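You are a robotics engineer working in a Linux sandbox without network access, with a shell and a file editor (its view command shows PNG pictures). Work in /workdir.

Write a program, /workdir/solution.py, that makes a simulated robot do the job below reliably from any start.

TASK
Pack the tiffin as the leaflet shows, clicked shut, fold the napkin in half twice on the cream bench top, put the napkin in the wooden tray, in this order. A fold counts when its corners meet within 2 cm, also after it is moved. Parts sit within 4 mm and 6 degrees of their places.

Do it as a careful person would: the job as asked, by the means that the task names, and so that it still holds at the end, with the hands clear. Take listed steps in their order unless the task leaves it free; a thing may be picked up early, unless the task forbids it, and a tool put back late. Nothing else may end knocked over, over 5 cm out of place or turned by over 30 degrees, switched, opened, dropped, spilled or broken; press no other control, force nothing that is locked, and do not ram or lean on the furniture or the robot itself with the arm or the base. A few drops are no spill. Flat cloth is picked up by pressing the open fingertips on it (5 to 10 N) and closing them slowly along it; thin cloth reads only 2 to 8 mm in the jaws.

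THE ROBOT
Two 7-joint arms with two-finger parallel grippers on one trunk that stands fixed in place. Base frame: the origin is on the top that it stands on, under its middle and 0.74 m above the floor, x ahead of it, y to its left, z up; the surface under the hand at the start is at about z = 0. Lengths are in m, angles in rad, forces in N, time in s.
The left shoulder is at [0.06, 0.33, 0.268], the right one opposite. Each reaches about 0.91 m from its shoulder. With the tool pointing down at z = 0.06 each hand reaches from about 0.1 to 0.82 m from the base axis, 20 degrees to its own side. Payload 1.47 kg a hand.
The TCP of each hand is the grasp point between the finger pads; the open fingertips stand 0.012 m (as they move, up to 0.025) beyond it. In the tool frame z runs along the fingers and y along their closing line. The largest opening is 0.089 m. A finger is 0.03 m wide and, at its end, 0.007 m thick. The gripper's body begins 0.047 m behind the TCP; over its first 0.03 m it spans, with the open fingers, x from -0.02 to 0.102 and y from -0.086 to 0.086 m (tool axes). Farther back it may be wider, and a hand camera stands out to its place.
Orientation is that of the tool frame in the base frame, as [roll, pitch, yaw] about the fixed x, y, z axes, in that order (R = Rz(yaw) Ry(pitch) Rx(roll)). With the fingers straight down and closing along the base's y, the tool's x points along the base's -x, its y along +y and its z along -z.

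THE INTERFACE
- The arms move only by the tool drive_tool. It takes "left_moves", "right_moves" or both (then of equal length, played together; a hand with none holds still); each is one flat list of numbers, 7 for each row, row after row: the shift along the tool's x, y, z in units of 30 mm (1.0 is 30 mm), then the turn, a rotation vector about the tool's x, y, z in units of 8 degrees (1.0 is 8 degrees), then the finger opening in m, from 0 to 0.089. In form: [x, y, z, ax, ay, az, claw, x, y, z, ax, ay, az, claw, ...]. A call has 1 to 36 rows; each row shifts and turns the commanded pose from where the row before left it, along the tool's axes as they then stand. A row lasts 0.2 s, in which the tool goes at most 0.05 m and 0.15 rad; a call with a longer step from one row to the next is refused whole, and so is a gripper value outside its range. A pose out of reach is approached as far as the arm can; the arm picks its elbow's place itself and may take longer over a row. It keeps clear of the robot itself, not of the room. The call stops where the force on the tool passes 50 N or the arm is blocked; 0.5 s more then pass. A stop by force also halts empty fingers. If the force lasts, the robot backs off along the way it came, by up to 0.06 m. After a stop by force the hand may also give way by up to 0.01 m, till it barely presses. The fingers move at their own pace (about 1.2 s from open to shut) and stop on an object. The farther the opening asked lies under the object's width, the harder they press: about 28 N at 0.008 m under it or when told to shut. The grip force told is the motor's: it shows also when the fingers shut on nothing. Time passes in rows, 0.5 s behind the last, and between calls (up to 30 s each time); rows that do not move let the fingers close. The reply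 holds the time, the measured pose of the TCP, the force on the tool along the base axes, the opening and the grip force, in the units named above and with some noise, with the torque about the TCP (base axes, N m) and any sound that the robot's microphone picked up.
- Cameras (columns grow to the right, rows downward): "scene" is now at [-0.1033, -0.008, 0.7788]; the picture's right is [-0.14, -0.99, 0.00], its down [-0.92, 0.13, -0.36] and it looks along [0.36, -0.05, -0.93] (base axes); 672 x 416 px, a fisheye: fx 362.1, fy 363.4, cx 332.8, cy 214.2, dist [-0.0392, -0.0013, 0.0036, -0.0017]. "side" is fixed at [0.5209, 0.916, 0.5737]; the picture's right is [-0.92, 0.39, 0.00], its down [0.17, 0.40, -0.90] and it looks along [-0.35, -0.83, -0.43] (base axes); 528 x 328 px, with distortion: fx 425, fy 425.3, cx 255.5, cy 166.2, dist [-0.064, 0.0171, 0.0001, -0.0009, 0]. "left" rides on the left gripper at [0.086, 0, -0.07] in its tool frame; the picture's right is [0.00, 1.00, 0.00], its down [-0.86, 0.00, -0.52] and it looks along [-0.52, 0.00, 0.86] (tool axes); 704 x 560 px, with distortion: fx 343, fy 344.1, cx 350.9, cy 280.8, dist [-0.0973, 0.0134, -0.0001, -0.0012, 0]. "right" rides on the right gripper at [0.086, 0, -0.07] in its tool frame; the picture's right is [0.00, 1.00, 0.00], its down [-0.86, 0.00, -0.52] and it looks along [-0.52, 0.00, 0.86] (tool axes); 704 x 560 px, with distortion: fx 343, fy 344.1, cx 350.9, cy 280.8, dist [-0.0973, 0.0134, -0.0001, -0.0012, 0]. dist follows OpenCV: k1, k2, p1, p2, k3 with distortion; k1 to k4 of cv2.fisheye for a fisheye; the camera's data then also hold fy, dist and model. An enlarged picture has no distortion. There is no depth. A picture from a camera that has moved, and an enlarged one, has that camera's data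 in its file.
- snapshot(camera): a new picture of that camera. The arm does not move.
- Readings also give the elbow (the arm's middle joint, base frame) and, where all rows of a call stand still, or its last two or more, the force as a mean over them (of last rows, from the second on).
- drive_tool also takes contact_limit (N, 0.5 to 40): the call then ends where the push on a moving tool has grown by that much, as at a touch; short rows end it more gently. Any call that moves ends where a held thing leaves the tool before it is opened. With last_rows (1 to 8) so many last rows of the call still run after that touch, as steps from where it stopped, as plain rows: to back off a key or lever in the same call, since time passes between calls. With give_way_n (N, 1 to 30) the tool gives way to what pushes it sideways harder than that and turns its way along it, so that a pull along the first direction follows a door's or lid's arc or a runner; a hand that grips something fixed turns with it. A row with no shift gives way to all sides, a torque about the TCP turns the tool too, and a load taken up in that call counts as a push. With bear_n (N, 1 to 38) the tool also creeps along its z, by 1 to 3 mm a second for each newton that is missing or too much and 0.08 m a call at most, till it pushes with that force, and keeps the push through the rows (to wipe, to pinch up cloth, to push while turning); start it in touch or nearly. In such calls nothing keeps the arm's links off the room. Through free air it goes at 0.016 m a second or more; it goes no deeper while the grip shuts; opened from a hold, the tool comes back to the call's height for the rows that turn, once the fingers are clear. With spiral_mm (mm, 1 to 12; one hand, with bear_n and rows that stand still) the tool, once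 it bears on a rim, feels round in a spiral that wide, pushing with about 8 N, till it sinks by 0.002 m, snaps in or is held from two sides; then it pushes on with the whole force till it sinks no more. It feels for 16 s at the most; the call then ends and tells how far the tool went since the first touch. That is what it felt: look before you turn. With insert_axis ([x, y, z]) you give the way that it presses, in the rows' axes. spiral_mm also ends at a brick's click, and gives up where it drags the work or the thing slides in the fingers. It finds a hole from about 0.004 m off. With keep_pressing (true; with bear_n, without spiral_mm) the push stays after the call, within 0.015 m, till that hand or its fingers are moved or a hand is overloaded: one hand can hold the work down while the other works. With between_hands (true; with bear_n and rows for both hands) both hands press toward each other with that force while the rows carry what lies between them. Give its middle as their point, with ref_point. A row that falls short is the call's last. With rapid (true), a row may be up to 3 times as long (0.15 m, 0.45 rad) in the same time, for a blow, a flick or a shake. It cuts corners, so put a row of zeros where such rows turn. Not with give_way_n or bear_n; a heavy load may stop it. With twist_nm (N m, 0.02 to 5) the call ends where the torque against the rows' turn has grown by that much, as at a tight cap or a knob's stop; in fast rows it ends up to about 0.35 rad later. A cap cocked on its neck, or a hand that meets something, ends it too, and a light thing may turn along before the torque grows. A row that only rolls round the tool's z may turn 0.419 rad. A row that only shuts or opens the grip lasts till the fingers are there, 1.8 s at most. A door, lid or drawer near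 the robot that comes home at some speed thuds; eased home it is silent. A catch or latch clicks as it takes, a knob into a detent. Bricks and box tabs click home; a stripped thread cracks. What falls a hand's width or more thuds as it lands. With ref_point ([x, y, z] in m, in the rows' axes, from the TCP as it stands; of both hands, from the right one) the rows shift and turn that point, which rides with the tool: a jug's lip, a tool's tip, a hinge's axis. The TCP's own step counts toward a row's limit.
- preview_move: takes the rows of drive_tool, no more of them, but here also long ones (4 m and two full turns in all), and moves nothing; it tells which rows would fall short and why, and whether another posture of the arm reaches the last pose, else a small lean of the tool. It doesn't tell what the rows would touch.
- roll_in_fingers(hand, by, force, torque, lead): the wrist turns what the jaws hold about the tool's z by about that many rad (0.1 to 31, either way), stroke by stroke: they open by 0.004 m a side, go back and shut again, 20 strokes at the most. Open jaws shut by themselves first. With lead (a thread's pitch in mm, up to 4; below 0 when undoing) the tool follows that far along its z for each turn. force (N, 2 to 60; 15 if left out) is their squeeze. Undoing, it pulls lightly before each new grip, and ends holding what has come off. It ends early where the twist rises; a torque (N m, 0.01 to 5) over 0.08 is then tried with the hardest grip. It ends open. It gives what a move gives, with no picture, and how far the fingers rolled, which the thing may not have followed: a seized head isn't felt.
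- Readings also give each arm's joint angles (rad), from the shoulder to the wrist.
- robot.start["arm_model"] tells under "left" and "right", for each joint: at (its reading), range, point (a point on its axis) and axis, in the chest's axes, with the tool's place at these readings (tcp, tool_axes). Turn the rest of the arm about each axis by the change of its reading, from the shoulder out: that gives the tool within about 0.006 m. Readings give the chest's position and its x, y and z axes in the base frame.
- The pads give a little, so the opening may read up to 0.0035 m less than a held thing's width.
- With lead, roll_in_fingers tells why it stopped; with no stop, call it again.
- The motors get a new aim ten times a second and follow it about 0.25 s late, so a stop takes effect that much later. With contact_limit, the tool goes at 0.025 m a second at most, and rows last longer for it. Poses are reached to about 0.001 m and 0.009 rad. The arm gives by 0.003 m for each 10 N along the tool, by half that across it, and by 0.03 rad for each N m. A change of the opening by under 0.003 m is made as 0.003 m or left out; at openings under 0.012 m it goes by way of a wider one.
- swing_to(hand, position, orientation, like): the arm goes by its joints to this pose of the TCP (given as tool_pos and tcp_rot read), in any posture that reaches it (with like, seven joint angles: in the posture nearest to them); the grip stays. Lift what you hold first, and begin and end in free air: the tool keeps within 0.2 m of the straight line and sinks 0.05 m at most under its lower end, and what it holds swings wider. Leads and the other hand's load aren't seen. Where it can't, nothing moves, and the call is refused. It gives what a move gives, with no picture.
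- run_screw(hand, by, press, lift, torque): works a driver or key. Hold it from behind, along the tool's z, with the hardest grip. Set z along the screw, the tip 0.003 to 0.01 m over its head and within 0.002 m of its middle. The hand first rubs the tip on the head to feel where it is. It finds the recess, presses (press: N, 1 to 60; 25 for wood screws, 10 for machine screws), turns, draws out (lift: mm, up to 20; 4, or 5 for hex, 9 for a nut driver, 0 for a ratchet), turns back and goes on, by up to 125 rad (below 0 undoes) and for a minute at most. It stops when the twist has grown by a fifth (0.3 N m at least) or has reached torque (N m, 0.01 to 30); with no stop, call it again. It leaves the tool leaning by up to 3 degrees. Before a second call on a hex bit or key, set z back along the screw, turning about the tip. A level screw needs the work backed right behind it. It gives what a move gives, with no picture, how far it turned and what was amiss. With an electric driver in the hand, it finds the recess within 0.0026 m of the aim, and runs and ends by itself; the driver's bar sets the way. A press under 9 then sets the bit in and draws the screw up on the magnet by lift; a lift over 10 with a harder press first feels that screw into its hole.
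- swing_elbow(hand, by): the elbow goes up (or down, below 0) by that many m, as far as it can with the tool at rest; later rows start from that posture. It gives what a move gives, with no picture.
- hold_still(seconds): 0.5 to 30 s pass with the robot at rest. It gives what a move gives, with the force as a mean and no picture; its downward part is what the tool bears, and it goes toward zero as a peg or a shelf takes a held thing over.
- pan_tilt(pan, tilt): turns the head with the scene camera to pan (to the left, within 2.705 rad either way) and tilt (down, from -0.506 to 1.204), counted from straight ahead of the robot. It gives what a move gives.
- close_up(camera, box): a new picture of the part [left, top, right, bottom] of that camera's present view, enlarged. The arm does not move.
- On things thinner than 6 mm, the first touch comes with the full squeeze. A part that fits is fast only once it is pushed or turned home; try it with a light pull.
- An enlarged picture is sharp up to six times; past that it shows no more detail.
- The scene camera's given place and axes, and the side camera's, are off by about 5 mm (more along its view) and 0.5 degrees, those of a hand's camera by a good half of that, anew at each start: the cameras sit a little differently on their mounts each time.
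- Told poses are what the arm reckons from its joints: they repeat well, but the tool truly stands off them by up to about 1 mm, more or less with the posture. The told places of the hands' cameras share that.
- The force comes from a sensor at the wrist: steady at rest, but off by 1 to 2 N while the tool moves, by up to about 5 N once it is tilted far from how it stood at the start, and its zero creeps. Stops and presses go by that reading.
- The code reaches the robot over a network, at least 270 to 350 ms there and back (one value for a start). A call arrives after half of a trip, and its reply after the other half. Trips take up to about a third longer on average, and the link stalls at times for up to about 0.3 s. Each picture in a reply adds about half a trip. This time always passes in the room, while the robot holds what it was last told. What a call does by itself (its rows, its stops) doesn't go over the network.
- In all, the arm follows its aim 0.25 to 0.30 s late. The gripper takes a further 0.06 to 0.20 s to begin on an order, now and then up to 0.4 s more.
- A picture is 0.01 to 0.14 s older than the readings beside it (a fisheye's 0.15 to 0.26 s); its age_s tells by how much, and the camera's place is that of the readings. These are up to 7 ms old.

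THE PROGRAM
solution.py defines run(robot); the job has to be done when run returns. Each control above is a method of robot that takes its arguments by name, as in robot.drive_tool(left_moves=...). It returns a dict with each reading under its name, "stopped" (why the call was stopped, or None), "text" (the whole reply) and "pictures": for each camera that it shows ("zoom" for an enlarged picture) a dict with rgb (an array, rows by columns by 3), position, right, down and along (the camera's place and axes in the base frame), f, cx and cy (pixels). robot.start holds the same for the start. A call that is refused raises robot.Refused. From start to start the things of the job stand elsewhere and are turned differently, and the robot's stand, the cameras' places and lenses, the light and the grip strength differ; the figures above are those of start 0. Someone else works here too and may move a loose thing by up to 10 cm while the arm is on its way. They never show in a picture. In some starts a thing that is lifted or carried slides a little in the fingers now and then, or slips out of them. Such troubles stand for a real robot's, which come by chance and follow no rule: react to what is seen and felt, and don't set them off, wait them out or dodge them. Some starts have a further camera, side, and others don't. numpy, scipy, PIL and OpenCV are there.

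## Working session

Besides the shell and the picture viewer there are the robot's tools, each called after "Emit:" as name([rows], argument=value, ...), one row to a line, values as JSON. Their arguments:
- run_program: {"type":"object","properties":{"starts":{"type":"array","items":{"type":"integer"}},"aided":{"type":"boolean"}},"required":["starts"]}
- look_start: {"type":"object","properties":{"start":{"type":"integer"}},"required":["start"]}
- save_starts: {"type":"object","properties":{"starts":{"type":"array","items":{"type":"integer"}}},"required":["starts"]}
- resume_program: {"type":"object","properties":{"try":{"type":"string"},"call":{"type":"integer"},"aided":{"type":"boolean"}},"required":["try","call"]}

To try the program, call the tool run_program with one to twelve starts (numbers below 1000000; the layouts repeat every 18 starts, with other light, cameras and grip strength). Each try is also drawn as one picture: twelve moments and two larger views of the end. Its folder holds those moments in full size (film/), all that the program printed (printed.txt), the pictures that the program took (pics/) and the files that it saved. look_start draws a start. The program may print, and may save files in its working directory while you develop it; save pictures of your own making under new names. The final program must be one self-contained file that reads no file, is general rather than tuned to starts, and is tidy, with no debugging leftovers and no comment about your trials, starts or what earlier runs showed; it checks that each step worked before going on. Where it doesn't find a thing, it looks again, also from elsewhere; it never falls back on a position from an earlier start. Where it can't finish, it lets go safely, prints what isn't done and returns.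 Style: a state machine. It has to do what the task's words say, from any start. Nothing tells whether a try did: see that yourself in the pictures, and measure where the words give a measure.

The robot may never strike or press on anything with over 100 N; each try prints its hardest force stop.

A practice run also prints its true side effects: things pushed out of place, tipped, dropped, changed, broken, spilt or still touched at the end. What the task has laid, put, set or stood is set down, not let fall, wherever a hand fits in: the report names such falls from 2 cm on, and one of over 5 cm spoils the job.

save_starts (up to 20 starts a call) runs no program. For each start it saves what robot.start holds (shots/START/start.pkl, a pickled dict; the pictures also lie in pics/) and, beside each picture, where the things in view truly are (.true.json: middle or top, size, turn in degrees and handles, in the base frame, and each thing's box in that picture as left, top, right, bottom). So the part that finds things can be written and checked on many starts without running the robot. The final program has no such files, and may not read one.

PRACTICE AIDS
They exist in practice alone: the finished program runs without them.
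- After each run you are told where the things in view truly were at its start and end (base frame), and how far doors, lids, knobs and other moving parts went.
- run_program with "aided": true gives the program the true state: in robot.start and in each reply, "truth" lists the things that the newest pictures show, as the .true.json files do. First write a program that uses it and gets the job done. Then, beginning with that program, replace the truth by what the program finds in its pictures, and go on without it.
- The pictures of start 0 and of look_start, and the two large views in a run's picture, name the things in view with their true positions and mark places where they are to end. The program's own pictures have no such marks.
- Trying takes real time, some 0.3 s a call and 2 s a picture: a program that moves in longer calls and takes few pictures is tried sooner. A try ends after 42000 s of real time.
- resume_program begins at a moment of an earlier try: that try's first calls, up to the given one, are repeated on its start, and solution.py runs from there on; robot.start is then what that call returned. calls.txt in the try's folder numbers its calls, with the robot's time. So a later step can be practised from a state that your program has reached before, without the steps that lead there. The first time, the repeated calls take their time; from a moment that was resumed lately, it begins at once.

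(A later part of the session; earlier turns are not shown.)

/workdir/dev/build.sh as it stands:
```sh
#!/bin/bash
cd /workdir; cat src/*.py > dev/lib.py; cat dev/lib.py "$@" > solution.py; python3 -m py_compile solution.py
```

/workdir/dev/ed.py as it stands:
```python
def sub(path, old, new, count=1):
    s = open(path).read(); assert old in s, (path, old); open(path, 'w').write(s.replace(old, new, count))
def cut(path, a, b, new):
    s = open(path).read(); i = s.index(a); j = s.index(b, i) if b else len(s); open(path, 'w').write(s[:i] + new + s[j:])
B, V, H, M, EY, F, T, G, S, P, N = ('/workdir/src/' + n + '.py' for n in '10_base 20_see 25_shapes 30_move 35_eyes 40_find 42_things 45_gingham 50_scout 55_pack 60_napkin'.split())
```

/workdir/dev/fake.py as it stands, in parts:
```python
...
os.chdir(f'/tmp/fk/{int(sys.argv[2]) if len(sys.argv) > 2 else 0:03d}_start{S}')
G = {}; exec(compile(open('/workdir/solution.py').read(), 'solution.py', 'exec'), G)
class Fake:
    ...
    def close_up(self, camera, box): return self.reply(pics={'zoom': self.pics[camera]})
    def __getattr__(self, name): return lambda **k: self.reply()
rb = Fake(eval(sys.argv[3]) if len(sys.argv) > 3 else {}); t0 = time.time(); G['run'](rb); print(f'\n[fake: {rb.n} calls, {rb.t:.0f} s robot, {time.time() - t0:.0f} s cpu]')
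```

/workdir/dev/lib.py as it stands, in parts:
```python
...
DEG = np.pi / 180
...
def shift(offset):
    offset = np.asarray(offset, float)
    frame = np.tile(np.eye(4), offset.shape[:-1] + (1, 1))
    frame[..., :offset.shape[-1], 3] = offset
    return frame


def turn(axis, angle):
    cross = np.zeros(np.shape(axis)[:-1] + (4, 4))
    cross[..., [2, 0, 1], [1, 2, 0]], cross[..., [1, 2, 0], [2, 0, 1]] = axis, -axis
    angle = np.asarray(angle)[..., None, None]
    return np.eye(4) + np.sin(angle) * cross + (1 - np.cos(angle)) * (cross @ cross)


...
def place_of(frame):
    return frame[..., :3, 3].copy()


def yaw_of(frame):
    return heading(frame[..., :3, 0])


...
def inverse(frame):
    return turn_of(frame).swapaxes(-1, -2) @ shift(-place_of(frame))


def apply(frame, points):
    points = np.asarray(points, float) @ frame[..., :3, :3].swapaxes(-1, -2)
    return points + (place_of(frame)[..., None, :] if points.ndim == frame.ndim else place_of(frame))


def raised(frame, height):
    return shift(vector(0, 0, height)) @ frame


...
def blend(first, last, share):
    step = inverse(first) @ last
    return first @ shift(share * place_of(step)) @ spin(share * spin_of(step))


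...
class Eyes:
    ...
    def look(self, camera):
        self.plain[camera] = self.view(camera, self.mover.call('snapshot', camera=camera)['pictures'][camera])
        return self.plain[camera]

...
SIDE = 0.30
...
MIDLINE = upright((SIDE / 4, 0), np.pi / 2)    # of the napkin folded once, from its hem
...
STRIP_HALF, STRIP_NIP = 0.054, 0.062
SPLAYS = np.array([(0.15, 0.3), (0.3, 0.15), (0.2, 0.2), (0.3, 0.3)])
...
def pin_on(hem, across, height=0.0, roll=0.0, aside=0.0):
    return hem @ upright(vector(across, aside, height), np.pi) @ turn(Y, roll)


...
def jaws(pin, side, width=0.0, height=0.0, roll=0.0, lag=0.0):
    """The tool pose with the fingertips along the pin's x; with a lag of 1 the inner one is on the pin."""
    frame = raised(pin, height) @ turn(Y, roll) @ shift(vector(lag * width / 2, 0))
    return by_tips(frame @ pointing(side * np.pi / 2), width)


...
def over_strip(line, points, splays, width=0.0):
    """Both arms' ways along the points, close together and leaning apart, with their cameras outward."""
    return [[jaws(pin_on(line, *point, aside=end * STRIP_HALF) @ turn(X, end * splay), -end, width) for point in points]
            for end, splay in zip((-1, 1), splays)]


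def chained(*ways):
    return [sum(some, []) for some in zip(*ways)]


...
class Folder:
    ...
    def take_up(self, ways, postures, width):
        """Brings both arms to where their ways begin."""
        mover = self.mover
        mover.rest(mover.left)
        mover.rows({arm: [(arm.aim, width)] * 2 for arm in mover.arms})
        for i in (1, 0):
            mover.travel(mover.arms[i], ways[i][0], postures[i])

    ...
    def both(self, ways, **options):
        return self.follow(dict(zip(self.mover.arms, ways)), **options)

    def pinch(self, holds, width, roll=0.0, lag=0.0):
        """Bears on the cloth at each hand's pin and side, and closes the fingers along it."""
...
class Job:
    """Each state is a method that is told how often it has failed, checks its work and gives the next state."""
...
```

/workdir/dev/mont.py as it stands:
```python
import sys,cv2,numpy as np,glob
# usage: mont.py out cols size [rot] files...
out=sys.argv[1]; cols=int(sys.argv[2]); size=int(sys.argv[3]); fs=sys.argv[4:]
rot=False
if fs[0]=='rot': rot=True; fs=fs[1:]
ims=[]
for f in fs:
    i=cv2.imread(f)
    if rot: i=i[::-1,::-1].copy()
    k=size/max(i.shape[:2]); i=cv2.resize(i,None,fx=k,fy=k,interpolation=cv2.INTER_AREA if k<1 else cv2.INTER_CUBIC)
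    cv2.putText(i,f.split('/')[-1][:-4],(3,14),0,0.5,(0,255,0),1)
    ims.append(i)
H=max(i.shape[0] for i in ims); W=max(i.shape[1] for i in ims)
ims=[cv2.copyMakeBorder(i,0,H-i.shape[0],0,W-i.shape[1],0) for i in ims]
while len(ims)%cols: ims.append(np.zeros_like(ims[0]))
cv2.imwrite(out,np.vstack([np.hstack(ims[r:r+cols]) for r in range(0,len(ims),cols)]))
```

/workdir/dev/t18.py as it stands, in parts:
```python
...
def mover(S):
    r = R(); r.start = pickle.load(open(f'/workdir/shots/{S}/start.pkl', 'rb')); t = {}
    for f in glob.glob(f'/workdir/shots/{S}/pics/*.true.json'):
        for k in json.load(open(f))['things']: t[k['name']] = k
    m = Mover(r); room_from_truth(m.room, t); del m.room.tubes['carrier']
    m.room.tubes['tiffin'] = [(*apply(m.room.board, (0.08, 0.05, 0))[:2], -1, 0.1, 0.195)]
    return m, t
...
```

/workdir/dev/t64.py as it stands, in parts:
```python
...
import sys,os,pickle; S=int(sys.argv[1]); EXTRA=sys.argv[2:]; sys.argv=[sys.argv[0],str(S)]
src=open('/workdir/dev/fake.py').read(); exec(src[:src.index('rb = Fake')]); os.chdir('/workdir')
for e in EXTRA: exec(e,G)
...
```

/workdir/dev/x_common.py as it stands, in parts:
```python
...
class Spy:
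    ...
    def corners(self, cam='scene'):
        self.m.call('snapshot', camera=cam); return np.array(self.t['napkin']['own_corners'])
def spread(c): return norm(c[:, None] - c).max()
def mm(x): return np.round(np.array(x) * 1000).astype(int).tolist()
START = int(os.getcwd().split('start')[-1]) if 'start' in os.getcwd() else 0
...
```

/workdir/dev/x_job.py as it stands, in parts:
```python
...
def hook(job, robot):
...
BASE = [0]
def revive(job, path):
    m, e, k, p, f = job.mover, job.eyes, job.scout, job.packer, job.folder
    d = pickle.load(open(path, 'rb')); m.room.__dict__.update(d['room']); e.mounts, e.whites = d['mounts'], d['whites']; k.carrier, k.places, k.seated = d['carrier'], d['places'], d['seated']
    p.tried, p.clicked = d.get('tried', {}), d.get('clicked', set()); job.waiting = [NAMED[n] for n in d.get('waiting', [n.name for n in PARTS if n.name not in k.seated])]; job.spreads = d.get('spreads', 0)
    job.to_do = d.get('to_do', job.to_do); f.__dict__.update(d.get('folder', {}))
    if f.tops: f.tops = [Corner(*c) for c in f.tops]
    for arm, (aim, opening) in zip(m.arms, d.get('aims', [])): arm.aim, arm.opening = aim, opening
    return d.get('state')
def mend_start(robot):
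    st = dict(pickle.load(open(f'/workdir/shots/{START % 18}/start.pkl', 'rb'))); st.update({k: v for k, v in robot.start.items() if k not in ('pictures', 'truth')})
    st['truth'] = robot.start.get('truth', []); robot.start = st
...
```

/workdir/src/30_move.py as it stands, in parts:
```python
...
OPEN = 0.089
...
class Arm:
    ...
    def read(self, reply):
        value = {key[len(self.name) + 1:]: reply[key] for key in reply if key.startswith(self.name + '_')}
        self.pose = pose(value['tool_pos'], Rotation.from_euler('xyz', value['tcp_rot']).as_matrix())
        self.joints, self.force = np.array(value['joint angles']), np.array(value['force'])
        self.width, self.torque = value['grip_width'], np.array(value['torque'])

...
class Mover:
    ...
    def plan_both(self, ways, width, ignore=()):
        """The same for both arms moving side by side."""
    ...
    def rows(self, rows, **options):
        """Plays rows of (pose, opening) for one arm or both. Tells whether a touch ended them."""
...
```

```bash
cd /workdir && cat > dev/e_u.py <<'EOF'
# fold-over with wide pinch and unhooking sweep; V[START] = (run, call, globals)
TAIL, END_NIP, LOW, SWEEP_NIP, BACK, ALLOW, LEAN, SENSES, BEYOND = .0375, .062, .003, .05, .2, .004, 0.0, (1, -1), .03
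def lagged(line, points, splays, width, lag):
    return [[jaws(pin_on(line, a, h, 0, aside=end * STRIP_HALF) @ turn(X, end * splay), -end, width, 0, roll, lag) for a, h, roll in points] for end, splay in zip((-1, 1), splays)]
def paths(line, s, splays, z=0.004):
    R = SIDE / 2 - TAIL - END_NIP / 2; k = np.array([s, 1, -s])
    grab = lagged(line, k * [(-R, .2, 0), (-R, .1, 0), (-R, 0, 0)], splays, END_NIP, s)
    arc = over_strip(line, k * [(-R, .015, 0), (-R + .014, .04, 0), (-.025, .7 * R, .3 * LEAN), (.02, .7 * R, .7 * LEAN), (R - .025, .5 * R, LEAN), (R - ALLOW, z + .008, LEAN)], splays)
    h = z + LOW + .007 * BACK; far = R + END_NIP / 2 + BEYOND
    sweep = lagged(line, k * [(R - ALLOW - .012, h, -BACK), (R + .012, h, -BACK), (far, h, -BACK), (far, .09, -BACK)], splays, SWEEP_NIP, -s)
    return grab, arc, sweep
def fold_over(f, tell):
    m, arms, line = f.mover, f.mover.arms, f.hem @ MIDLINE
    for s in SENSES:
        grab, arc, sweep = paths(line, s, SPLAYS.T)
        gaps, postures = m.plan_both(chained(grab, arc, sweep), END_NIP)
        print(s, mm(gaps), end=' ')
        if gaps.max() > 0: break
    else: return
    best = (np.minimum(gaps, 0.008) - 0.01 * SPLAYS.sum(1)).argmax(); splays = SPLAYS[best]; print(splays, end=' ')
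    grab, arc, sweep = paths(line, s, splays); R = SIDE / 2 - TAIL - END_NIP / 2
    f.take_up(grab, postures[best], END_NIP); f.both([w[1:2] for w in grab]); tell('flat', line, s)
    holds = {arm: (pin_on(line, -s * R, aside=end * STRIP_HALF) @ turn(X, end * splay), -end) for arm, end, splay in zip(arms, (-1, 1), splays)}
    f.pinch(holds, END_NIP, 0, s); print('w', mm([10 * a.width for a in arms]), end=' ')
    shot = lambda: f.eyes.close_up('right', apply(m.right.pose, 0.02 * Z), 0.075)
    shot(); tell('pinched', line, s)
    f.both(arc, step=0.01); shot(); tell('down', line, s)
    m.rows({arm: [(arm.aim, 0.012), (arm.aim, 0.016), *[(blend(arm.aim, way[0], q), 0.016 + q * (SWEEP_NIP - 0.016)) for q in (.2, .4, .6, .8, 1, 1, 1)]] for arm, way in zip(arms, sweep)}); shot(); tell('open', line, s)
    f.both([w[1:2] for w in sweep], step=0.006); shot()
    f.both([w[2:3] for w in sweep], step=0.006); shot(); print('F', np.round([a.force[2] for a in arms], 1), end=' ')
    f.both([w[3:] for w in sweep]); f.eyes.close_up('right', apply(line, s * 0.075 * X), 0.12); tell('done', line, s)
def teller(f, s_):
    st = {}
    def tell(tag, frame, s):
        c = apply(inverse(frame), s_.corners()) * [s, 1, 1]
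        if not st:
            moving = np.argsort(c[:, 0])[:2]; fixed = np.argsort(c[:, 0])[2:]; low = lambda two: two[np.argsort(c[two, 0] * s)]   # the lower layer stands out at -x of the line
            st['o'] = [low(moving)[0], low(moving)[1], low(fixed)[1], low(fixed)[0]]
        c = c[st['o']] - [SIDE / 2, SIDE / 4, 0]
        if tag in ('flat', 'pinched'): c[:2, 0] += SIDE
        print(tag, str(mm(c if tag != 'flat' else c[:, :2])).replace(' ', ''), *([f'={mm(spread(c))}'] if tag == 'done' else []), end='; ')
    return tell
def run(robot):
    try:
        r, call, values = V[START]; globals().update(values); mend_start(robot); job = Job(robot); BASE[0] = call; s = hook(job, robot)
        revive(job, f'/workdir/runs/{r:03d}_start{START}/st_{call}.pkl'); job.eyes.look('left'); job.eyes.look('right')
        fold_over(job.folder, teller(job.folder, s))
    except Exception: print(traceback.format_exc()[-400:].replace('^', '').replace('~', ''))
EOF
cat > dev/v4.py <<'EOF'
CALLS={0:120,1:88,11:104,15:103,17:117,2:120,4:118,5:109,6:126,7:117,8:97}
R4=dict(TAIL=.05); R2=dict(TAIL=.025,END_NIP=.039)
V={k:(107,CALLS[k],v) for k,v in {1:{},2:R4,4:R2,5:dict(LEAN=.4),7:{},8:R4,0:{},6:{},11:{},15:{},17:{}}.items()}
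EOF
dev/build.sh dev/x_common.py dev/x_job.py dev/e_u.py dev/v4.py
cat > dev/t65.py <<'EOF'
# offline: feasibility of the fold-over on run 107's strips
import sys,os,pickle; sys.argv=[sys.argv[0],'1']
src=open('/workdir/dev/fake.py').read(); exec(src[:src.index('rb = Fake')]); os.chdir('/workdir'); globals().update(G)
for S,(r,call,values) in V.items():
    rb=Fake(); job=Job(rb); revive(job,f'runs/{r:03d}_start{S}/st_{call}.pkl'); f=job.folder; m=job.mover; line=f.hem@MIDLINE
    print(S,mm(place_of(line)),round(yaw_of(line)/DEG),'leaflet',mm(place_of(m.room.leaflet)),[[mm(m.plan_both(w,.062)[0].max()) for w in paths(line,s,SPLAYS.T)] for s in (1,-1)])
EOF
python3 dev/t65.py
```

```text
1 [288, -5, 0] -180 leaflet [509, -181, 0] [[14, 17, 13], [11, 13, 18]]
2 [305, 14, 0] -180 leaflet [498, 5, 2] [[18, 17, -1000], [-1000, 15, -1000]]
4 [303, -13, 0] 179 leaflet [499, -142, -1] [[18, 17, 13], [13, 15, 11]]
5 [301, 25, 0] -180 leaflet [518, 80, -1] [[19, 16, -1000], [-1000, 20, 20]]
7 [305, -16, 0] 179 leaflet [506, 68, 2] [[29, 20, 13], [-1000, 14, 2]]
8 [289, 15, 0] 180 leaflet [487, 32, -2] [[26, 18, 11], [-1000, 17, 5]]
0 [303, -99, 0] 180 leaflet [492, -261, -2] [[17, 20, -1000], [3, 20, 8]]
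6 [285, -127, 0] 180 leaflet [483, -264, 0] [[18, 17, -1000], [3, 17, 8]]
11 [273, -8, 0] 170 leaflet [508, -103, -3] [[18, 16, -1000], [-1000, 16, 22]]
15 [287, 44, 0] -179 leaflet [489, 30, 3] [[22, 20, -1000], [-1000, 19, 8]]
17 [260, 53, 0] -171 leaflet [463, 60, 2] [[29, 20, -1000], [-1000, 17, 4]]
```

```bash
cd /workdir && sed -i 's/{1:{},2:R4,4:R2,5:dict(LEAN=.4),7:{},8:R4,0:{},6:{},11:{},15:{},17:{}}/{1:{},4:R2,7:dict(LEAN=.4),8:R4,0:{},6:R4}/' dev/v4.py && dev/build.sh dev/x_common.py dev/x_job.py dev/e_u.py dev/v4.py
```

```text
(no output)
```

Emit:
resume_program(try="107_start1", call=88, aided=true)

```text
start 1: the program ran to its end; ended at 297 s after 26 calls; force stops 0; side effects: none; picture: runs/108_start1/film.png
truly, at the start (base frame, m): tiffin carrier middle [0.271, 0.029, 0.077], turned -91.0 degrees; yellow tin middle [0.462, 0.327, 0.029], turned -92.0 degrees; green tin middle [0.457, 0.207, 0.029], turned -92.0 degrees; red tin middle [0.345, 0.332, 0.029], turned -92.0 degrees; pickle pot middle [0.257, 0.372, 0.022], turned -92.0 degrees; steel cover middle [0.336, 0.185, 0.022], turned 90.0 degrees; tiffin spoon middle [0.206, 0.372, 0.066], turned -92.0 degrees; salt pot middle [0.254, 0.308, 0.027], turned -92.0 degrees; pickle lid middle [0.251, 0.245, 0.016], turned 88.0 degrees; carrying handle middle [0.156, 0.197, 0.014], turned 128.0 degrees; salt lid middle [0.249, 0.177, 0.016], turned 88.0 degrees; napkin middle [0.356, -0.18, 0.014], its own corners [[0.338, -0.231, 0.001], [0.256, -0.178, 0.03], [0.315, -0.033, 0.001], [0.505, -0.216, 0.003]], 41% lying open; cream bench top top [0.332, -0.075, 0.0], turned 90.0 degrees; napkin tray top [0.317, -0.454, 0.005], turned -84.0 degrees; leaflet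 middle [0.603, -0.175, 0.133], turned -87.0 degrees; yellow chopping board middle [0.345, 0.272, 0.023], turned -92.0 degrees
truly, at the end (base frame, m): tiffin carrier middle [0.38, 0.52, 0.077], turned -91.0 degrees; yellow tin middle [0.462, 0.327, 0.029], turned -92.0 degrees; green tin middle [0.457, 0.207, 0.029], turned -92.0 degrees; red tin middle [0.345, 0.332, 0.029], turned -92.0 degrees; pickle pot middle [0.257, 0.372, 0.022], turned -92.0 degrees; steel cover middle [0.336, 0.185, 0.022], turned 90.0 degrees; tiffin spoon middle [0.206, 0.372, 0.066], turned -92.0 degrees; salt pot middle [0.254, 0.308, 0.027], turned -92.0 degrees; pickle lid middle [0.251, 0.245, 0.016], turned 88.0 degrees; carrying handle middle [0.156, 0.197, 0.014], turned 128.0 degrees; salt lid middle [0.249, 0.177, 0.016], turned 88.0 degrees; napkin middle [0.145, -0.006, 0.004], its own corners [[0.153, -0.074, 0.005], [0.069, -0.076, 0.001], [0.063, -0.081, 0.002], [0.147, -0.077, 0.007]], 25% lying open; cream bench top top [0.332, -0.075, 0.0], turned 90.0 degrees; napkin tray top [0.317, -0.454, 0.005], turned -84.0 degrees; yellow chopping board middle [0.345, 0.272, 0.023], turned -92.0 degrees; wooden tray middle [0.317, -0.454, 0.011], turned -84.0 degrees
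1 [10, -1000, 8, -1000] [0.2 0.2] flat [[-6,-5],[-1,-1],[3,1],[-3,-4]]; w [28, 37] pinched [[50,-6,1],[59,-1,2],[-5,6,2],[-11,0,1]]; down [[-91,-5,5],[-82,-1,5],[-3,7,2],[-8,1,1]]; open [[-93,-7,3],[-88,-3,2],[-2,5,2],[-8,-1,1]]; F [0.  2.4] done [[-15,-6,5],[-9,-3,7],[75,1,2],[69,-4,1]] =90;
```

```bash
cd /workdir; python3 dev/mont.py v/a.png 3 500 $(ls runs/108_start1/pics/*zoom.png | tail -6)
```

```text
(no output)
```

View /workdir/v/a.png

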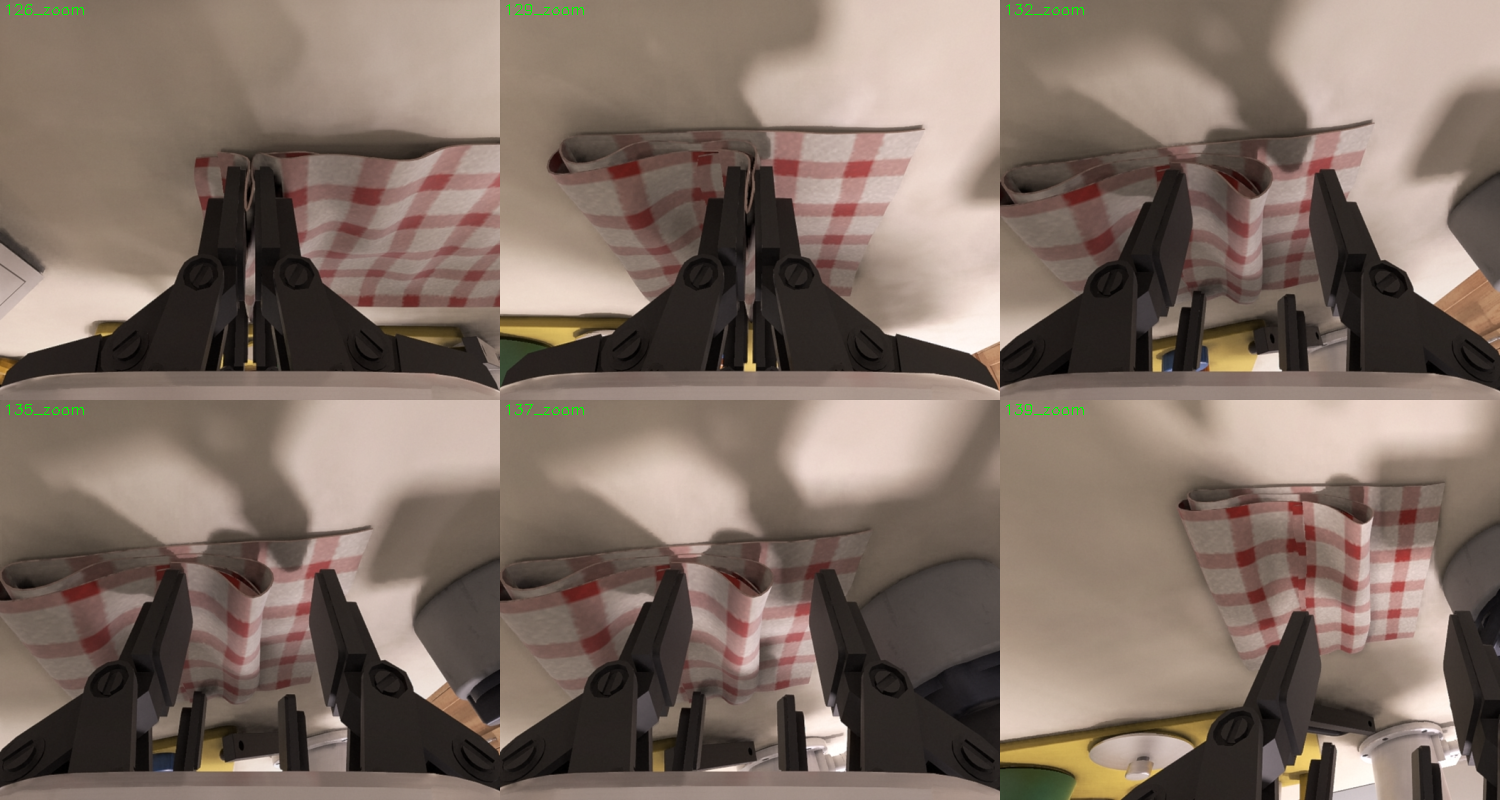

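```bash
cd /workdir
PYTHONPATH=dev python3 - <<'EOF'
from ed import *
p='dev/e_u.py'
cut(p,"    h = z + LOW","    return grab, arc, sweep","""    sweep = lagged(line, k * [(R - ALLOW - BEHIND, .035, 0), (R - ALLOW - BEHIND, 0, 0)], splays, OPEN, -s)
""")
sub(p,"TAIL, END_NIP, LOW,","BEHIND, HOLD, TIP = .038, 4, 1 * DEG\nTAIL, END_NIP, LOW,")
cut(p,"    m.rows({arm: [(arm.aim, 0.012)","def teller","""    m.rows({arm: [(arm.aim, w) for w in (.012, .02, .03, .04, .04)] for arm in arms}); f.both([[raised(a.aim, .03)] for a in arms], step=.01); tell('open', line, s)
    at = lambda w, h: [way[0] for way in lagged(line, [(s * (R - ALLOW - BEHIND), h, s * TIP)], splays, w, -s)]
    m.rows({arm: [(arm.aim, .012)] * 2 for arm in arms}); f.both([[a, b] for a, b in zip(at(.012, .035), at(.012, .009))], step=.012)
    m.rows({arm: [(arm.aim, .012)] * 8 for arm in arms}, bear_n=HOLD, keep_pressing=True); shot(); tell('held', line, s)
    for widths in (np.linspace(.012, .052, 11)[1:], np.linspace(.052, OPEN, 11)[1:]):
        w0 = m.left.opening; rows = {arm: [(shift(place_of(at(w, 0)[i] - at(w0, 0)[i])) @ arm.aim, w) for w in [*widths, widths[-1]]] for i, arm in enumerate(arms)}
        m.rows(rows, bear_n=HOLD, keep_pressing=True); shot(); print('F', np.round([a.force[2] for a in arms], 1), end=' ')
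    f.both([[raised(a.aim, .02), raised(a.aim, .09)] for a in arms], step=.015); f.eyes.close_up('right', apply(line, s * 0.075 * X), 0.12); tell('done', line, s)
""")
EOF
dev/build.sh dev/x_common.py dev/x_job.py dev/e_u.py dev/v4.py
```

```text
(no output)
```

Emit:
resume_program(try="107_start1", call=88, aided=true)

```text
start 1: the program ran to its end; ended at 308 s after 31 calls; force stops 0; side effects: none; picture: runs/109_start1/film.png
truly, at the start (base frame, m): tiffin carrier middle [0.271, 0.029, 0.077], turned -91.0 degrees; yellow tin middle [0.462, 0.327, 0.029], turned -92.0 degrees; green tin middle [0.457, 0.207, 0.029], turned -92.0 degrees; red tin middle [0.345, 0.332, 0.029], turned -92.0 degrees; pickle pot middle [0.257, 0.372, 0.022], turned -92.0 degrees; steel cover middle [0.336, 0.185, 0.022], turned 90.0 degrees; tiffin spoon middle [0.206, 0.372, 0.066], turned -92.0 degrees; salt pot middle [0.254, 0.308, 0.027], turned -92.0 degrees; pickle lid middle [0.251, 0.245, 0.016], turned 88.0 degrees; carrying handle middle [0.156, 0.197, 0.014], turned 128.0 degrees; salt lid middle [0.249, 0.177, 0.016], turned 88.0 degrees; napkin middle [0.356, -0.18, 0.014], its own corners [[0.338, -0.231, 0.001], [0.256, -0.178, 0.03], [0.315, -0.033, 0.001], [0.505, -0.216, 0.003]], 41% lying open; cream bench top top [0.332, -0.075, 0.0], turned 90.0 degrees; napkin tray top [0.317, -0.454, 0.005], turned -84.0 degrees; leaflet middle [0.603, -0.175, 0.133], turned -87.0 degrees; yellow chopping board middle [0.345, 0.272, 0.023], turned -92.0 degrees
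truly, at the end (base frame, m): tiffin carrier middle [0.38, 0.52, 0.077], turned -91.0 degrees; yellow tin middle [0.462, 0.327, 0.029], turned -92.0 degrees; green tin middle [0.457, 0.207, 0.029], turned -92.0 degrees; red tin middle [0.345, 0.332, 0.029], turned -92.0 degrees; pickle pot middle [0.257, 0.372, 0.022], turned -92.0 degrees; steel cover middle [0.336, 0.185, 0.022], turned 90.0 degrees; tiffin spoon middle [0.206, 0.372, 0.066], turned -92.0 degrees; salt pot middle [0.254, 0.308, 0.027], turned -92.0 degrees; pickle lid middle [0.251, 0.245, 0.016], turned 88.0 degrees; carrying handle middle [0.156, 0.197, 0.014], turned 128.0 degrees; salt lid middle [0.249, 0.177, 0.016], turned 88.0 degrees; napkin middle [0.211, -0.006, 0.004], its own corners [[0.202, -0.067, 0.005], [0.141, -0.079, 0.001], [0.136, -0.084, 0.002], [0.143, -0.073, 0.016]], 27% lying open; cream bench top top [0.332, -0.075, 0.0], turned 90.0 degrees; napkin tray top [0.317, -0.454, 0.005], turned -84.0 degrees; yellow chopping board middle [0.345, 0.272, 0.023], turned -92.0 degrees; leaflet middle [0.603, -0.175, 0.133], turned -87.0 degrees
1 [12, -1000, 8, -1000] [0.2 0.2] flat [[-6,-5],[-1,-1],[3,1],[-3,-4]]; w [37, 37] pinched [[48,-8,1],[59,-3,1],[-1,1,2],[-6,-4,1]]; down [[-92,-7,6],[-83,-2,6],[2,1,2],[-4,-4,1]]; open [[-96,-9,5],[-88,-4,6],[2,1,2],[-4,-4,1]]; held [[-96,-10,3],[-88,-5,3],[2,1,2],[-4,-4,1]]; F [3.5 3.7] F [4.3 2.2] done [[-64,-13,5],[-5,-7,16],[2,4,2],[-3,-1,1]] =68;
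```

```bash
cd /workdir; python3 dev/mont.py v/a.png 2 500 $(ls runs/109_start1/pics/*zoom.png | tail -4)
```

```text
(no output)
```

View /workdir/v/a.png

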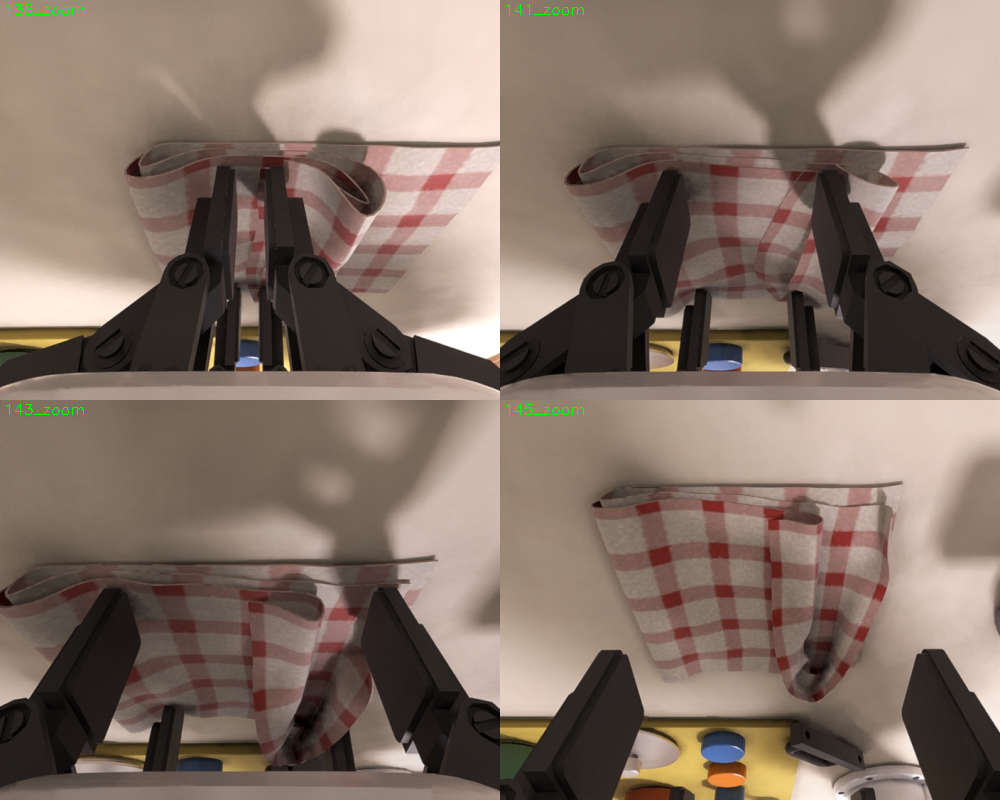

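```bash
cd /workdir
PYTHONPATH=dev python3 - <<'EOF'
from ed import *
p='dev/e_u.py'
cut(p,"    sweep = lagged(","    return grab, arc, sweep","""    sweep = over_strip(line, k * [(SIDE / 2 - 0.005, .01, -BACK)], splays)
""")
sub(p,"BEHIND, HOLD, TIP = .038, 4, 1 * DEG","PASSES, HOVER = [(-.1, -.025), (-.08, -.008)], .0075")
sub(p,".0375, .062, .003, .05, .2,",".0375, .062, .003, .05, 0.0,")
cut(p,"    at = lambda w, h:","def teller","""    m.rows({arm: [(arm.aim, 0)] * 2 for arm in arms})
    for a, b in PASSES:
        at = lambda x, h: [[raised(way[0], .015 * splay)] for way, splay in zip(over_strip(line, [(s * (SIDE / 2 + x), h, s * BACK)], splays), splays)]
        f.both(chained(at(a, .04), at(a, HOVER + .004)), step=.015); f.both(chained(at(a + .01, HOVER), at((a + b) / 2, HOVER)), step=.005); shot(); print('F', np.round([a.force[2] for a in arms], 1), end=' ')
        f.both(at(b, HOVER), step=.005); f.both(at(b, .04), step=.012); shot(); tell('pass', line, s)
    f.both([[raised(a.aim, .06)] for a in arms]); f.eyes.close_up('right', apply(line, s * 0.075 * X), 0.12); tell('done', line, s)
""")
EOF
dev/build.sh dev/x_common.py dev/x_job.py dev/e_u.py dev/v4.py
```

```text
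(no output)
```

Emit:
resume_program(try="107_start1", call=88, aided=true)

```text
start 1: the program ran to its end; ended at 320 s after 39 calls; force stops 0; side effects: none; picture: runs/110_start1/film.png
truly, at the start (base frame, m): tiffin carrier middle [0.271, 0.029, 0.077], turned -91.0 degrees; yellow tin middle [0.462, 0.327, 0.029], turned -92.0 degrees; green tin middle [0.457, 0.207, 0.029], turned -92.0 degrees; red tin middle [0.345, 0.332, 0.029], turned -92.0 degrees; pickle pot middle [0.257, 0.372, 0.022], turned -92.0 degrees; steel cover middle [0.336, 0.185, 0.022], turned 90.0 degrees; tiffin spoon middle [0.206, 0.372, 0.066], turned -92.0 degrees; salt pot middle [0.254, 0.308, 0.027], turned -92.0 degrees; pickle lid middle [0.251, 0.245, 0.016], turned 88.0 degrees; carrying handle middle [0.156, 0.197, 0.014], turned 128.0 degrees; salt lid middle [0.249, 0.177, 0.016], turned 88.0 degrees; napkin middle [0.356, -0.18, 0.014], its own corners [[0.338, -0.231, 0.001], [0.256, -0.178, 0.03], [0.315, -0.033, 0.001], [0.505, -0.216, 0.003]], 41% lying open; cream bench top top [0.332, -0.075, 0.0], turned 90.0 degrees; napkin tray top [0.317, -0.454, 0.005], turned -84.0 degrees; leaflet middle [0.603, -0.175, 0.133], turned -87.0 degrees; yellow chopping board middle [0.345, 0.272, 0.023], turned -92.0 degrees
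truly, at the end (base frame, m): tiffin carrier middle [0.38, 0.52, 0.077], turned -91.0 degrees; yellow tin middle [0.462, 0.327, 0.029], turned -92.0 degrees; green tin middle [0.457, 0.207, 0.029], turned -92.0 degrees; red tin middle [0.345, 0.332, 0.029], turned -92.0 degrees; pickle pot middle [0.257, 0.372, 0.022], turned -92.0 degrees; steel cover middle [0.336, 0.185, 0.022], turned 90.0 degrees; tiffin spoon middle [0.206, 0.372, 0.066], turned -92.0 degrees; salt pot middle [0.254, 0.308, 0.027], turned -92.0 degrees; pickle lid middle [0.251, 0.245, 0.016], turned 88.0 degrees; carrying handle middle [0.156, 0.197, 0.014], turned 128.0 degrees; salt lid middle [0.249, 0.177, 0.016], turned 88.0 degrees; napkin middle [0.192, 0.002, 0.003], its own corners [[0.22, -0.056, 0.005], [0.139, -0.081, 0.001], [0.136, -0.088, 0.002], [0.193, -0.07, 0.007]], 25% lying open; cream bench top top [0.332, -0.075, 0.0], turned 90.0 degrees; napkin tray top [0.317, -0.454, 0.005], turned -84.0 degrees; yellow chopping board middle [0.345, 0.272, 0.023], turned -92.0 degrees; wooden tray middle [0.317, -0.454, 0.011], turned -84.0 degrees
1 [6, -1000, 5, -1000] [0.15 0.3 ] flat [[-6,-5],[-1,-1],[3,1],[-3,-4]]; w [28, 37] pinched [[49,-3,1],[60,-1,2],[-4,0,2],[-8,-6,1]]; down [[-94,-4,6],[-82,0,6],[4,-1,2],[-1,-7,1]]; open [[-97,-4,5],[-95,-2,6],[4,-2,2],[-1,-7,1]]; F [0.  1.1] pass [[-83,-14,5],[-56,-4,7],[3,3,2],[-1,-3,1]]; F [-0.3  0.8] pass [[-82,-24,5],[-55,-10,7],[2,8,2],[-1,1,1]]; done [[-82,-24,5],[-55,-10,7],[2,8,2],[-1,1,1]] =90;
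```

```bash
cd /workdir; python3 dev/mont.py v/a.png 3 450 $(ls runs/110_start1/pics/*zoom.png | tail -5)
```

```text
(no output)
```

View /workdir/v/a.png

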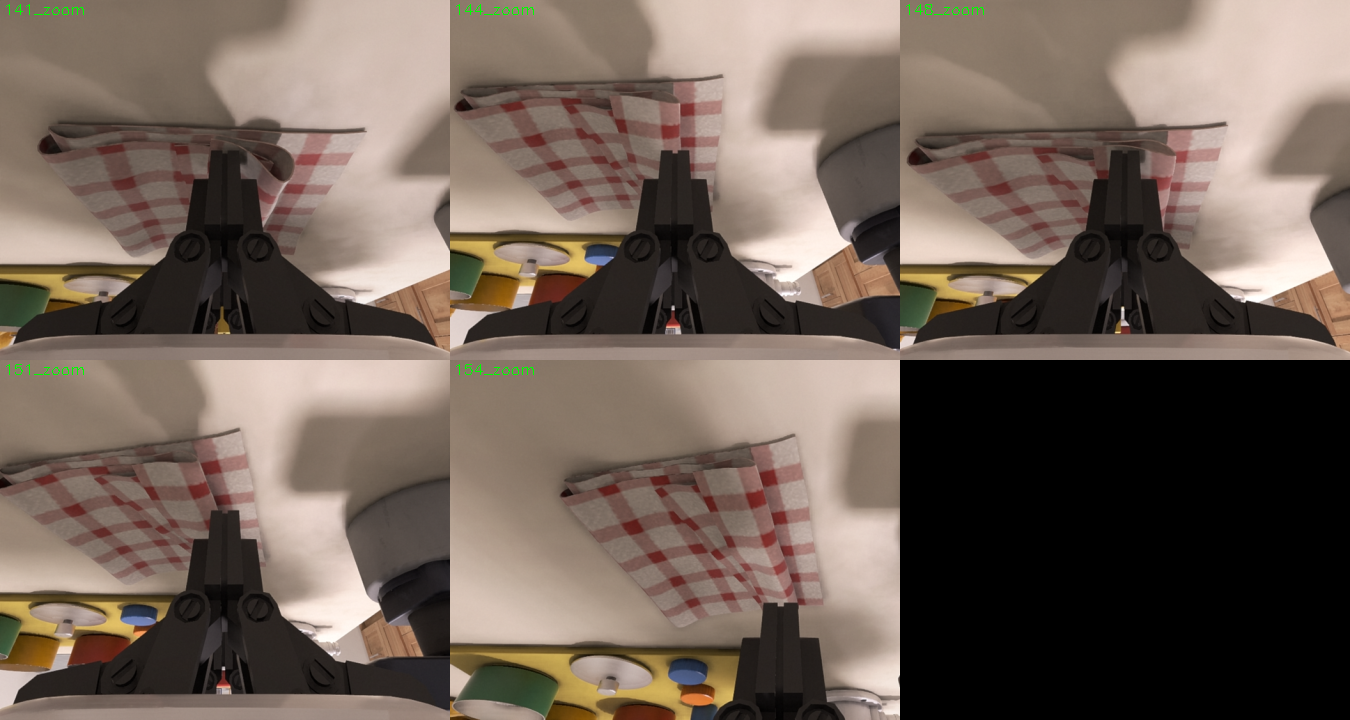

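```bash
cd /workdir
PYTHONPATH=dev python3 - <<'EOF'
from ed import *
p='dev/e_u.py'
sub(p,"PASSES, HOVER = [(-.1, -.025), (-.08, -.008)], .0075","BEHIND, HOLD, TIP = .038, 4, 0.5 * DEG")
cut(p,"    m.rows({arm: [(arm.aim, 0)] * 2","def teller","""    m.rows({arm: [(arm.aim, 0)] * 2 for arm in arms})
    at = lambda w, h: [way[0] for way in lagged(line, [(s * (R - ALLOW - BEHIND), h, s * TIP)], splays, w, -s)]
    f.both([[a, b] for a, b in zip(at(0, .035), at(0, .009))], step=.012)
    m.rows({arm: [(arm.aim, 0)] * 8 for arm in arms}, bear_n=HOLD, keep_pressing=True); shot(); tell('held', line, s)
    for widths in ([.012, .012, .016, .02, .024, .028, .032], np.arange(.036, .061, .004), [.064, .068, .072, .076, .08, .084, .089]):
        w0 = m.left.opening; rows = {arm: [(shift(place_of(at(w, 0)[i] - at(w0, 0)[i])) @ arm.aim, w) for w in [*widths, widths[-1]]] for i, arm in enumerate(arms)}
        m.rows(rows, bear_n=HOLD, keep_pressing=True); shot(); f.eyes.close_up('left', apply(m.left.pose, 0.02 * Z), 0.075); print('F', np.round([a.force[2] for a in arms], 1), end=' ')
    f.both([[raised(a.aim, .02), raised(a.aim, .09)] for a in arms], step=.015); f.eyes.close_up('right', apply(line, s * 0.075 * X), 0.12); tell('done', line, s)
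""")
EOF
dev/build.sh dev/x_common.py dev/x_job.py dev/e_u.py dev/v4.py
```

```text
(no output)
```

Emit:
resume_program(try="107_start1", call=88, aided=true)

```text
start 1: the program ran to its end; ended at 315 s after 38 calls; force stops 0; side effects: none; picture: runs/111_start1/film.png
truly, at the start (base frame, m): tiffin carrier middle [0.271, 0.029, 0.077], turned -91.0 degrees; yellow tin middle [0.462, 0.327, 0.029], turned -92.0 degrees; green tin middle [0.457, 0.207, 0.029], turned -92.0 degrees; red tin middle [0.345, 0.332, 0.029], turned -92.0 degrees; pickle pot middle [0.257, 0.372, 0.022], turned -92.0 degrees; steel cover middle [0.336, 0.185, 0.022], turned 90.0 degrees; tiffin spoon middle [0.206, 0.372, 0.066], turned -92.0 degrees; salt pot middle [0.254, 0.308, 0.027], turned -92.0 degrees; pickle lid middle [0.251, 0.245, 0.016], turned 88.0 degrees; carrying handle middle [0.156, 0.197, 0.014], turned 128.0 degrees; salt lid middle [0.249, 0.177, 0.016], turned 88.0 degrees; napkin middle [0.356, -0.18, 0.014], its own corners [[0.338, -0.231, 0.001], [0.256, -0.178, 0.03], [0.315, -0.033, 0.001], [0.505, -0.216, 0.003]], 41% lying open; cream bench top top [0.332, -0.075, 0.0], turned 90.0 degrees; napkin tray top [0.317, -0.454, 0.005], turned -84.0 degrees; leaflet middle [0.603, -0.175, 0.133], turned -87.0 degrees; yellow chopping board middle [0.345, 0.272, 0.023], turned -92.0 degrees
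truly, at the end (base frame, m): tiffin carrier middle [0.38, 0.52, 0.077], turned -91.0 degrees; yellow tin middle [0.462, 0.327, 0.029], turned -92.0 degrees; green tin middle [0.457, 0.207, 0.029], turned -92.0 degrees; red tin middle [0.345, 0.332, 0.029], turned -92.0 degrees; pickle pot middle [0.257, 0.372, 0.022], turned -92.0 degrees; steel cover middle [0.336, 0.185, 0.022], turned 90.0 degrees; tiffin spoon middle [0.206, 0.372, 0.066], turned -92.0 degrees; salt pot middle [0.254, 0.308, 0.027], turned -92.0 degrees; pickle lid middle [0.251, 0.245, 0.016], turned 88.0 degrees; carrying handle middle [0.156, 0.197, 0.014], turned 128.0 degrees; salt lid middle [0.249, 0.177, 0.016], turned 88.0 degrees; napkin middle [0.205, -0.009, 0.003], its own corners [[0.15, -0.077, 0.013], [0.137, -0.076, 0.001], [0.131, -0.081, 0.002], [0.128, -0.08, 0.01]], 26% lying open; cream bench top top [0.332, -0.075, 0.0], turned 90.0 degrees; napkin tray top [0.317, -0.454, 0.005], turned -84.0 degrees; yellow chopping board middle [0.345, 0.272, 0.023], turned -92.0 degrees; leaflet middle [0.603, -0.175, 0.133], turned -87.0 degrees
1 [6, -1000, 5, -1000] [0.15 0.3 ] flat [[-6,-5],[-1,-1],[3,1],[-3,-4]]; w [44, 37] pinched [[46,-10,1],[58,-3,2],[0,-1,2],[-5,-6,1]]; down [[-97,-9,5],[-84,-3,6],[2,-2,2],[-4,-7,1]]; open [[-100,-8,6],[-90,-2,7],[3,-2,2],[-3,-7,1]]; held [[-100,-8,4],[-90,-2,7],[3,-2,2],[-3,-7,1]]; F [2.8 5. ] F [2.9 3.3] F [2.9 4.7] done [[-12,-3,13],[10,0,10],[7,1,2],[1,-4,1]] =22;
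```

```bash
cd /workdir; python3 dev/mont.py v/a.png 4 400 $(ls runs/111_start1/pics/*zoom.png | tail -8)
```

```text
(no output)
```

View /workdir/v/a.png

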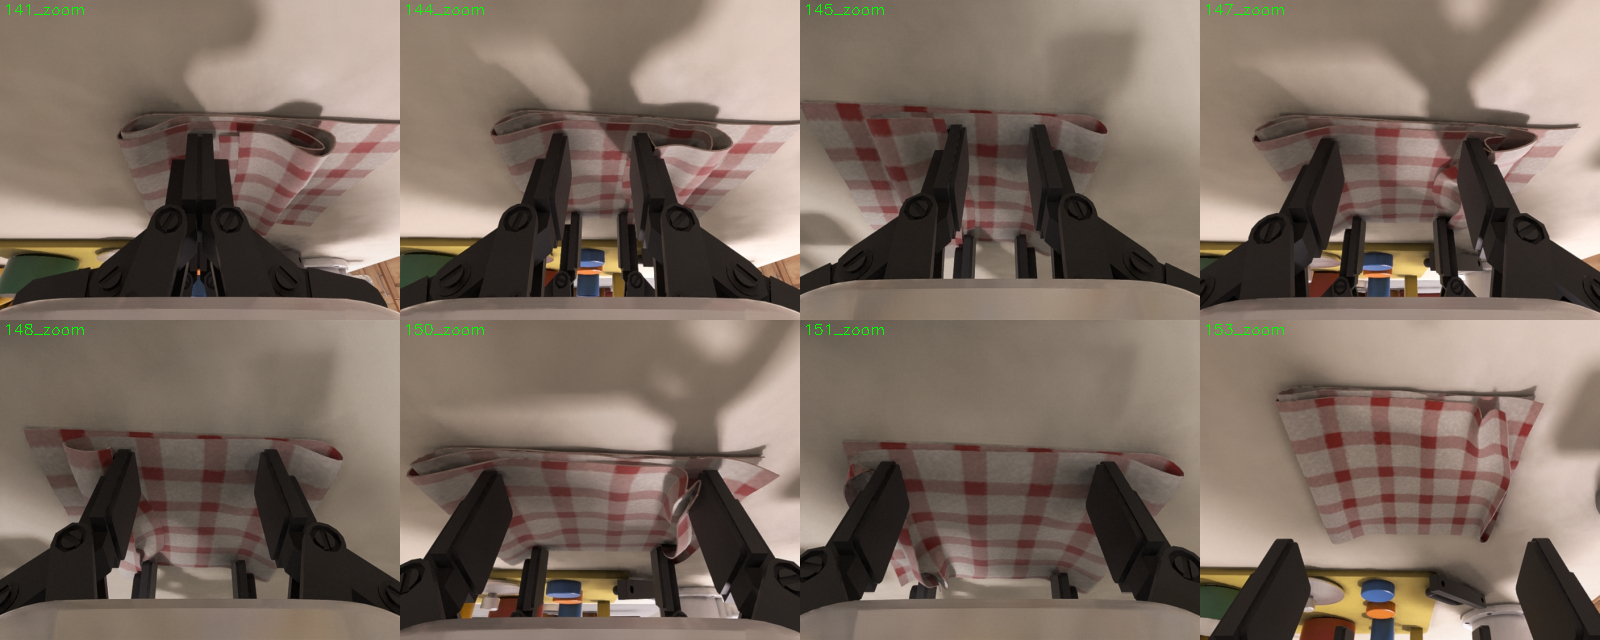

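```bash
cd /workdir
PYTHONPATH=dev python3 - <<'EOF'
from ed import *
p='dev/e_u.py'
sub(p,"BEHIND, HOLD, TIP = .038, 4, 0.5 * DEG","BEHIND, HOLD, TIP, SECOND = .04, 4, 0.5 * DEG, .075")
cut(p,"    m.rows({arm: [(arm.aim, 0)] * 2","def teller","""    for x in (R - ALLOW - BEHIND, SECOND):
        m.rows({arm: [(arm.aim, 0)] * 2 for arm in arms})
        at = lambda w, h: [way[0] for way in lagged(line, [(s * x, h, s * TIP)], splays, w, -s)]
        f.both([[a, b] for a, b in zip(at(0, .035), at(0, .009))], step=.015)
        m.rows({arm: [(arm.aim, 0)] * 8 for arm in arms}, bear_n=HOLD, keep_pressing=True)
        widths = [.012, .012, *np.arange(.016, .085, .004), .089, .089]
        m.rows({arm: [(shift(place_of(at(w, 0)[i] - at(0, 0)[i])) @ arm.aim, w) for w in widths] for i, arm in enumerate(arms)}, bear_n=HOLD, keep_pressing=True); shot()
        f.both([[raised(a.aim, .03)] for a in arms], step=.015); shot(); tell('done', line, s)
    f.both([[raised(a.aim, .06)] for a in arms]); f.eyes.close_up('right', apply(line, s * 0.075 * X), 0.12); f.eyes.close_up('left', apply(line, s * 0.075 * X), 0.12)
""")
EOF
dev/build.sh dev/x_common.py dev/x_job.py dev/e_u.py dev/v4.py
```

```text
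(no output)
```

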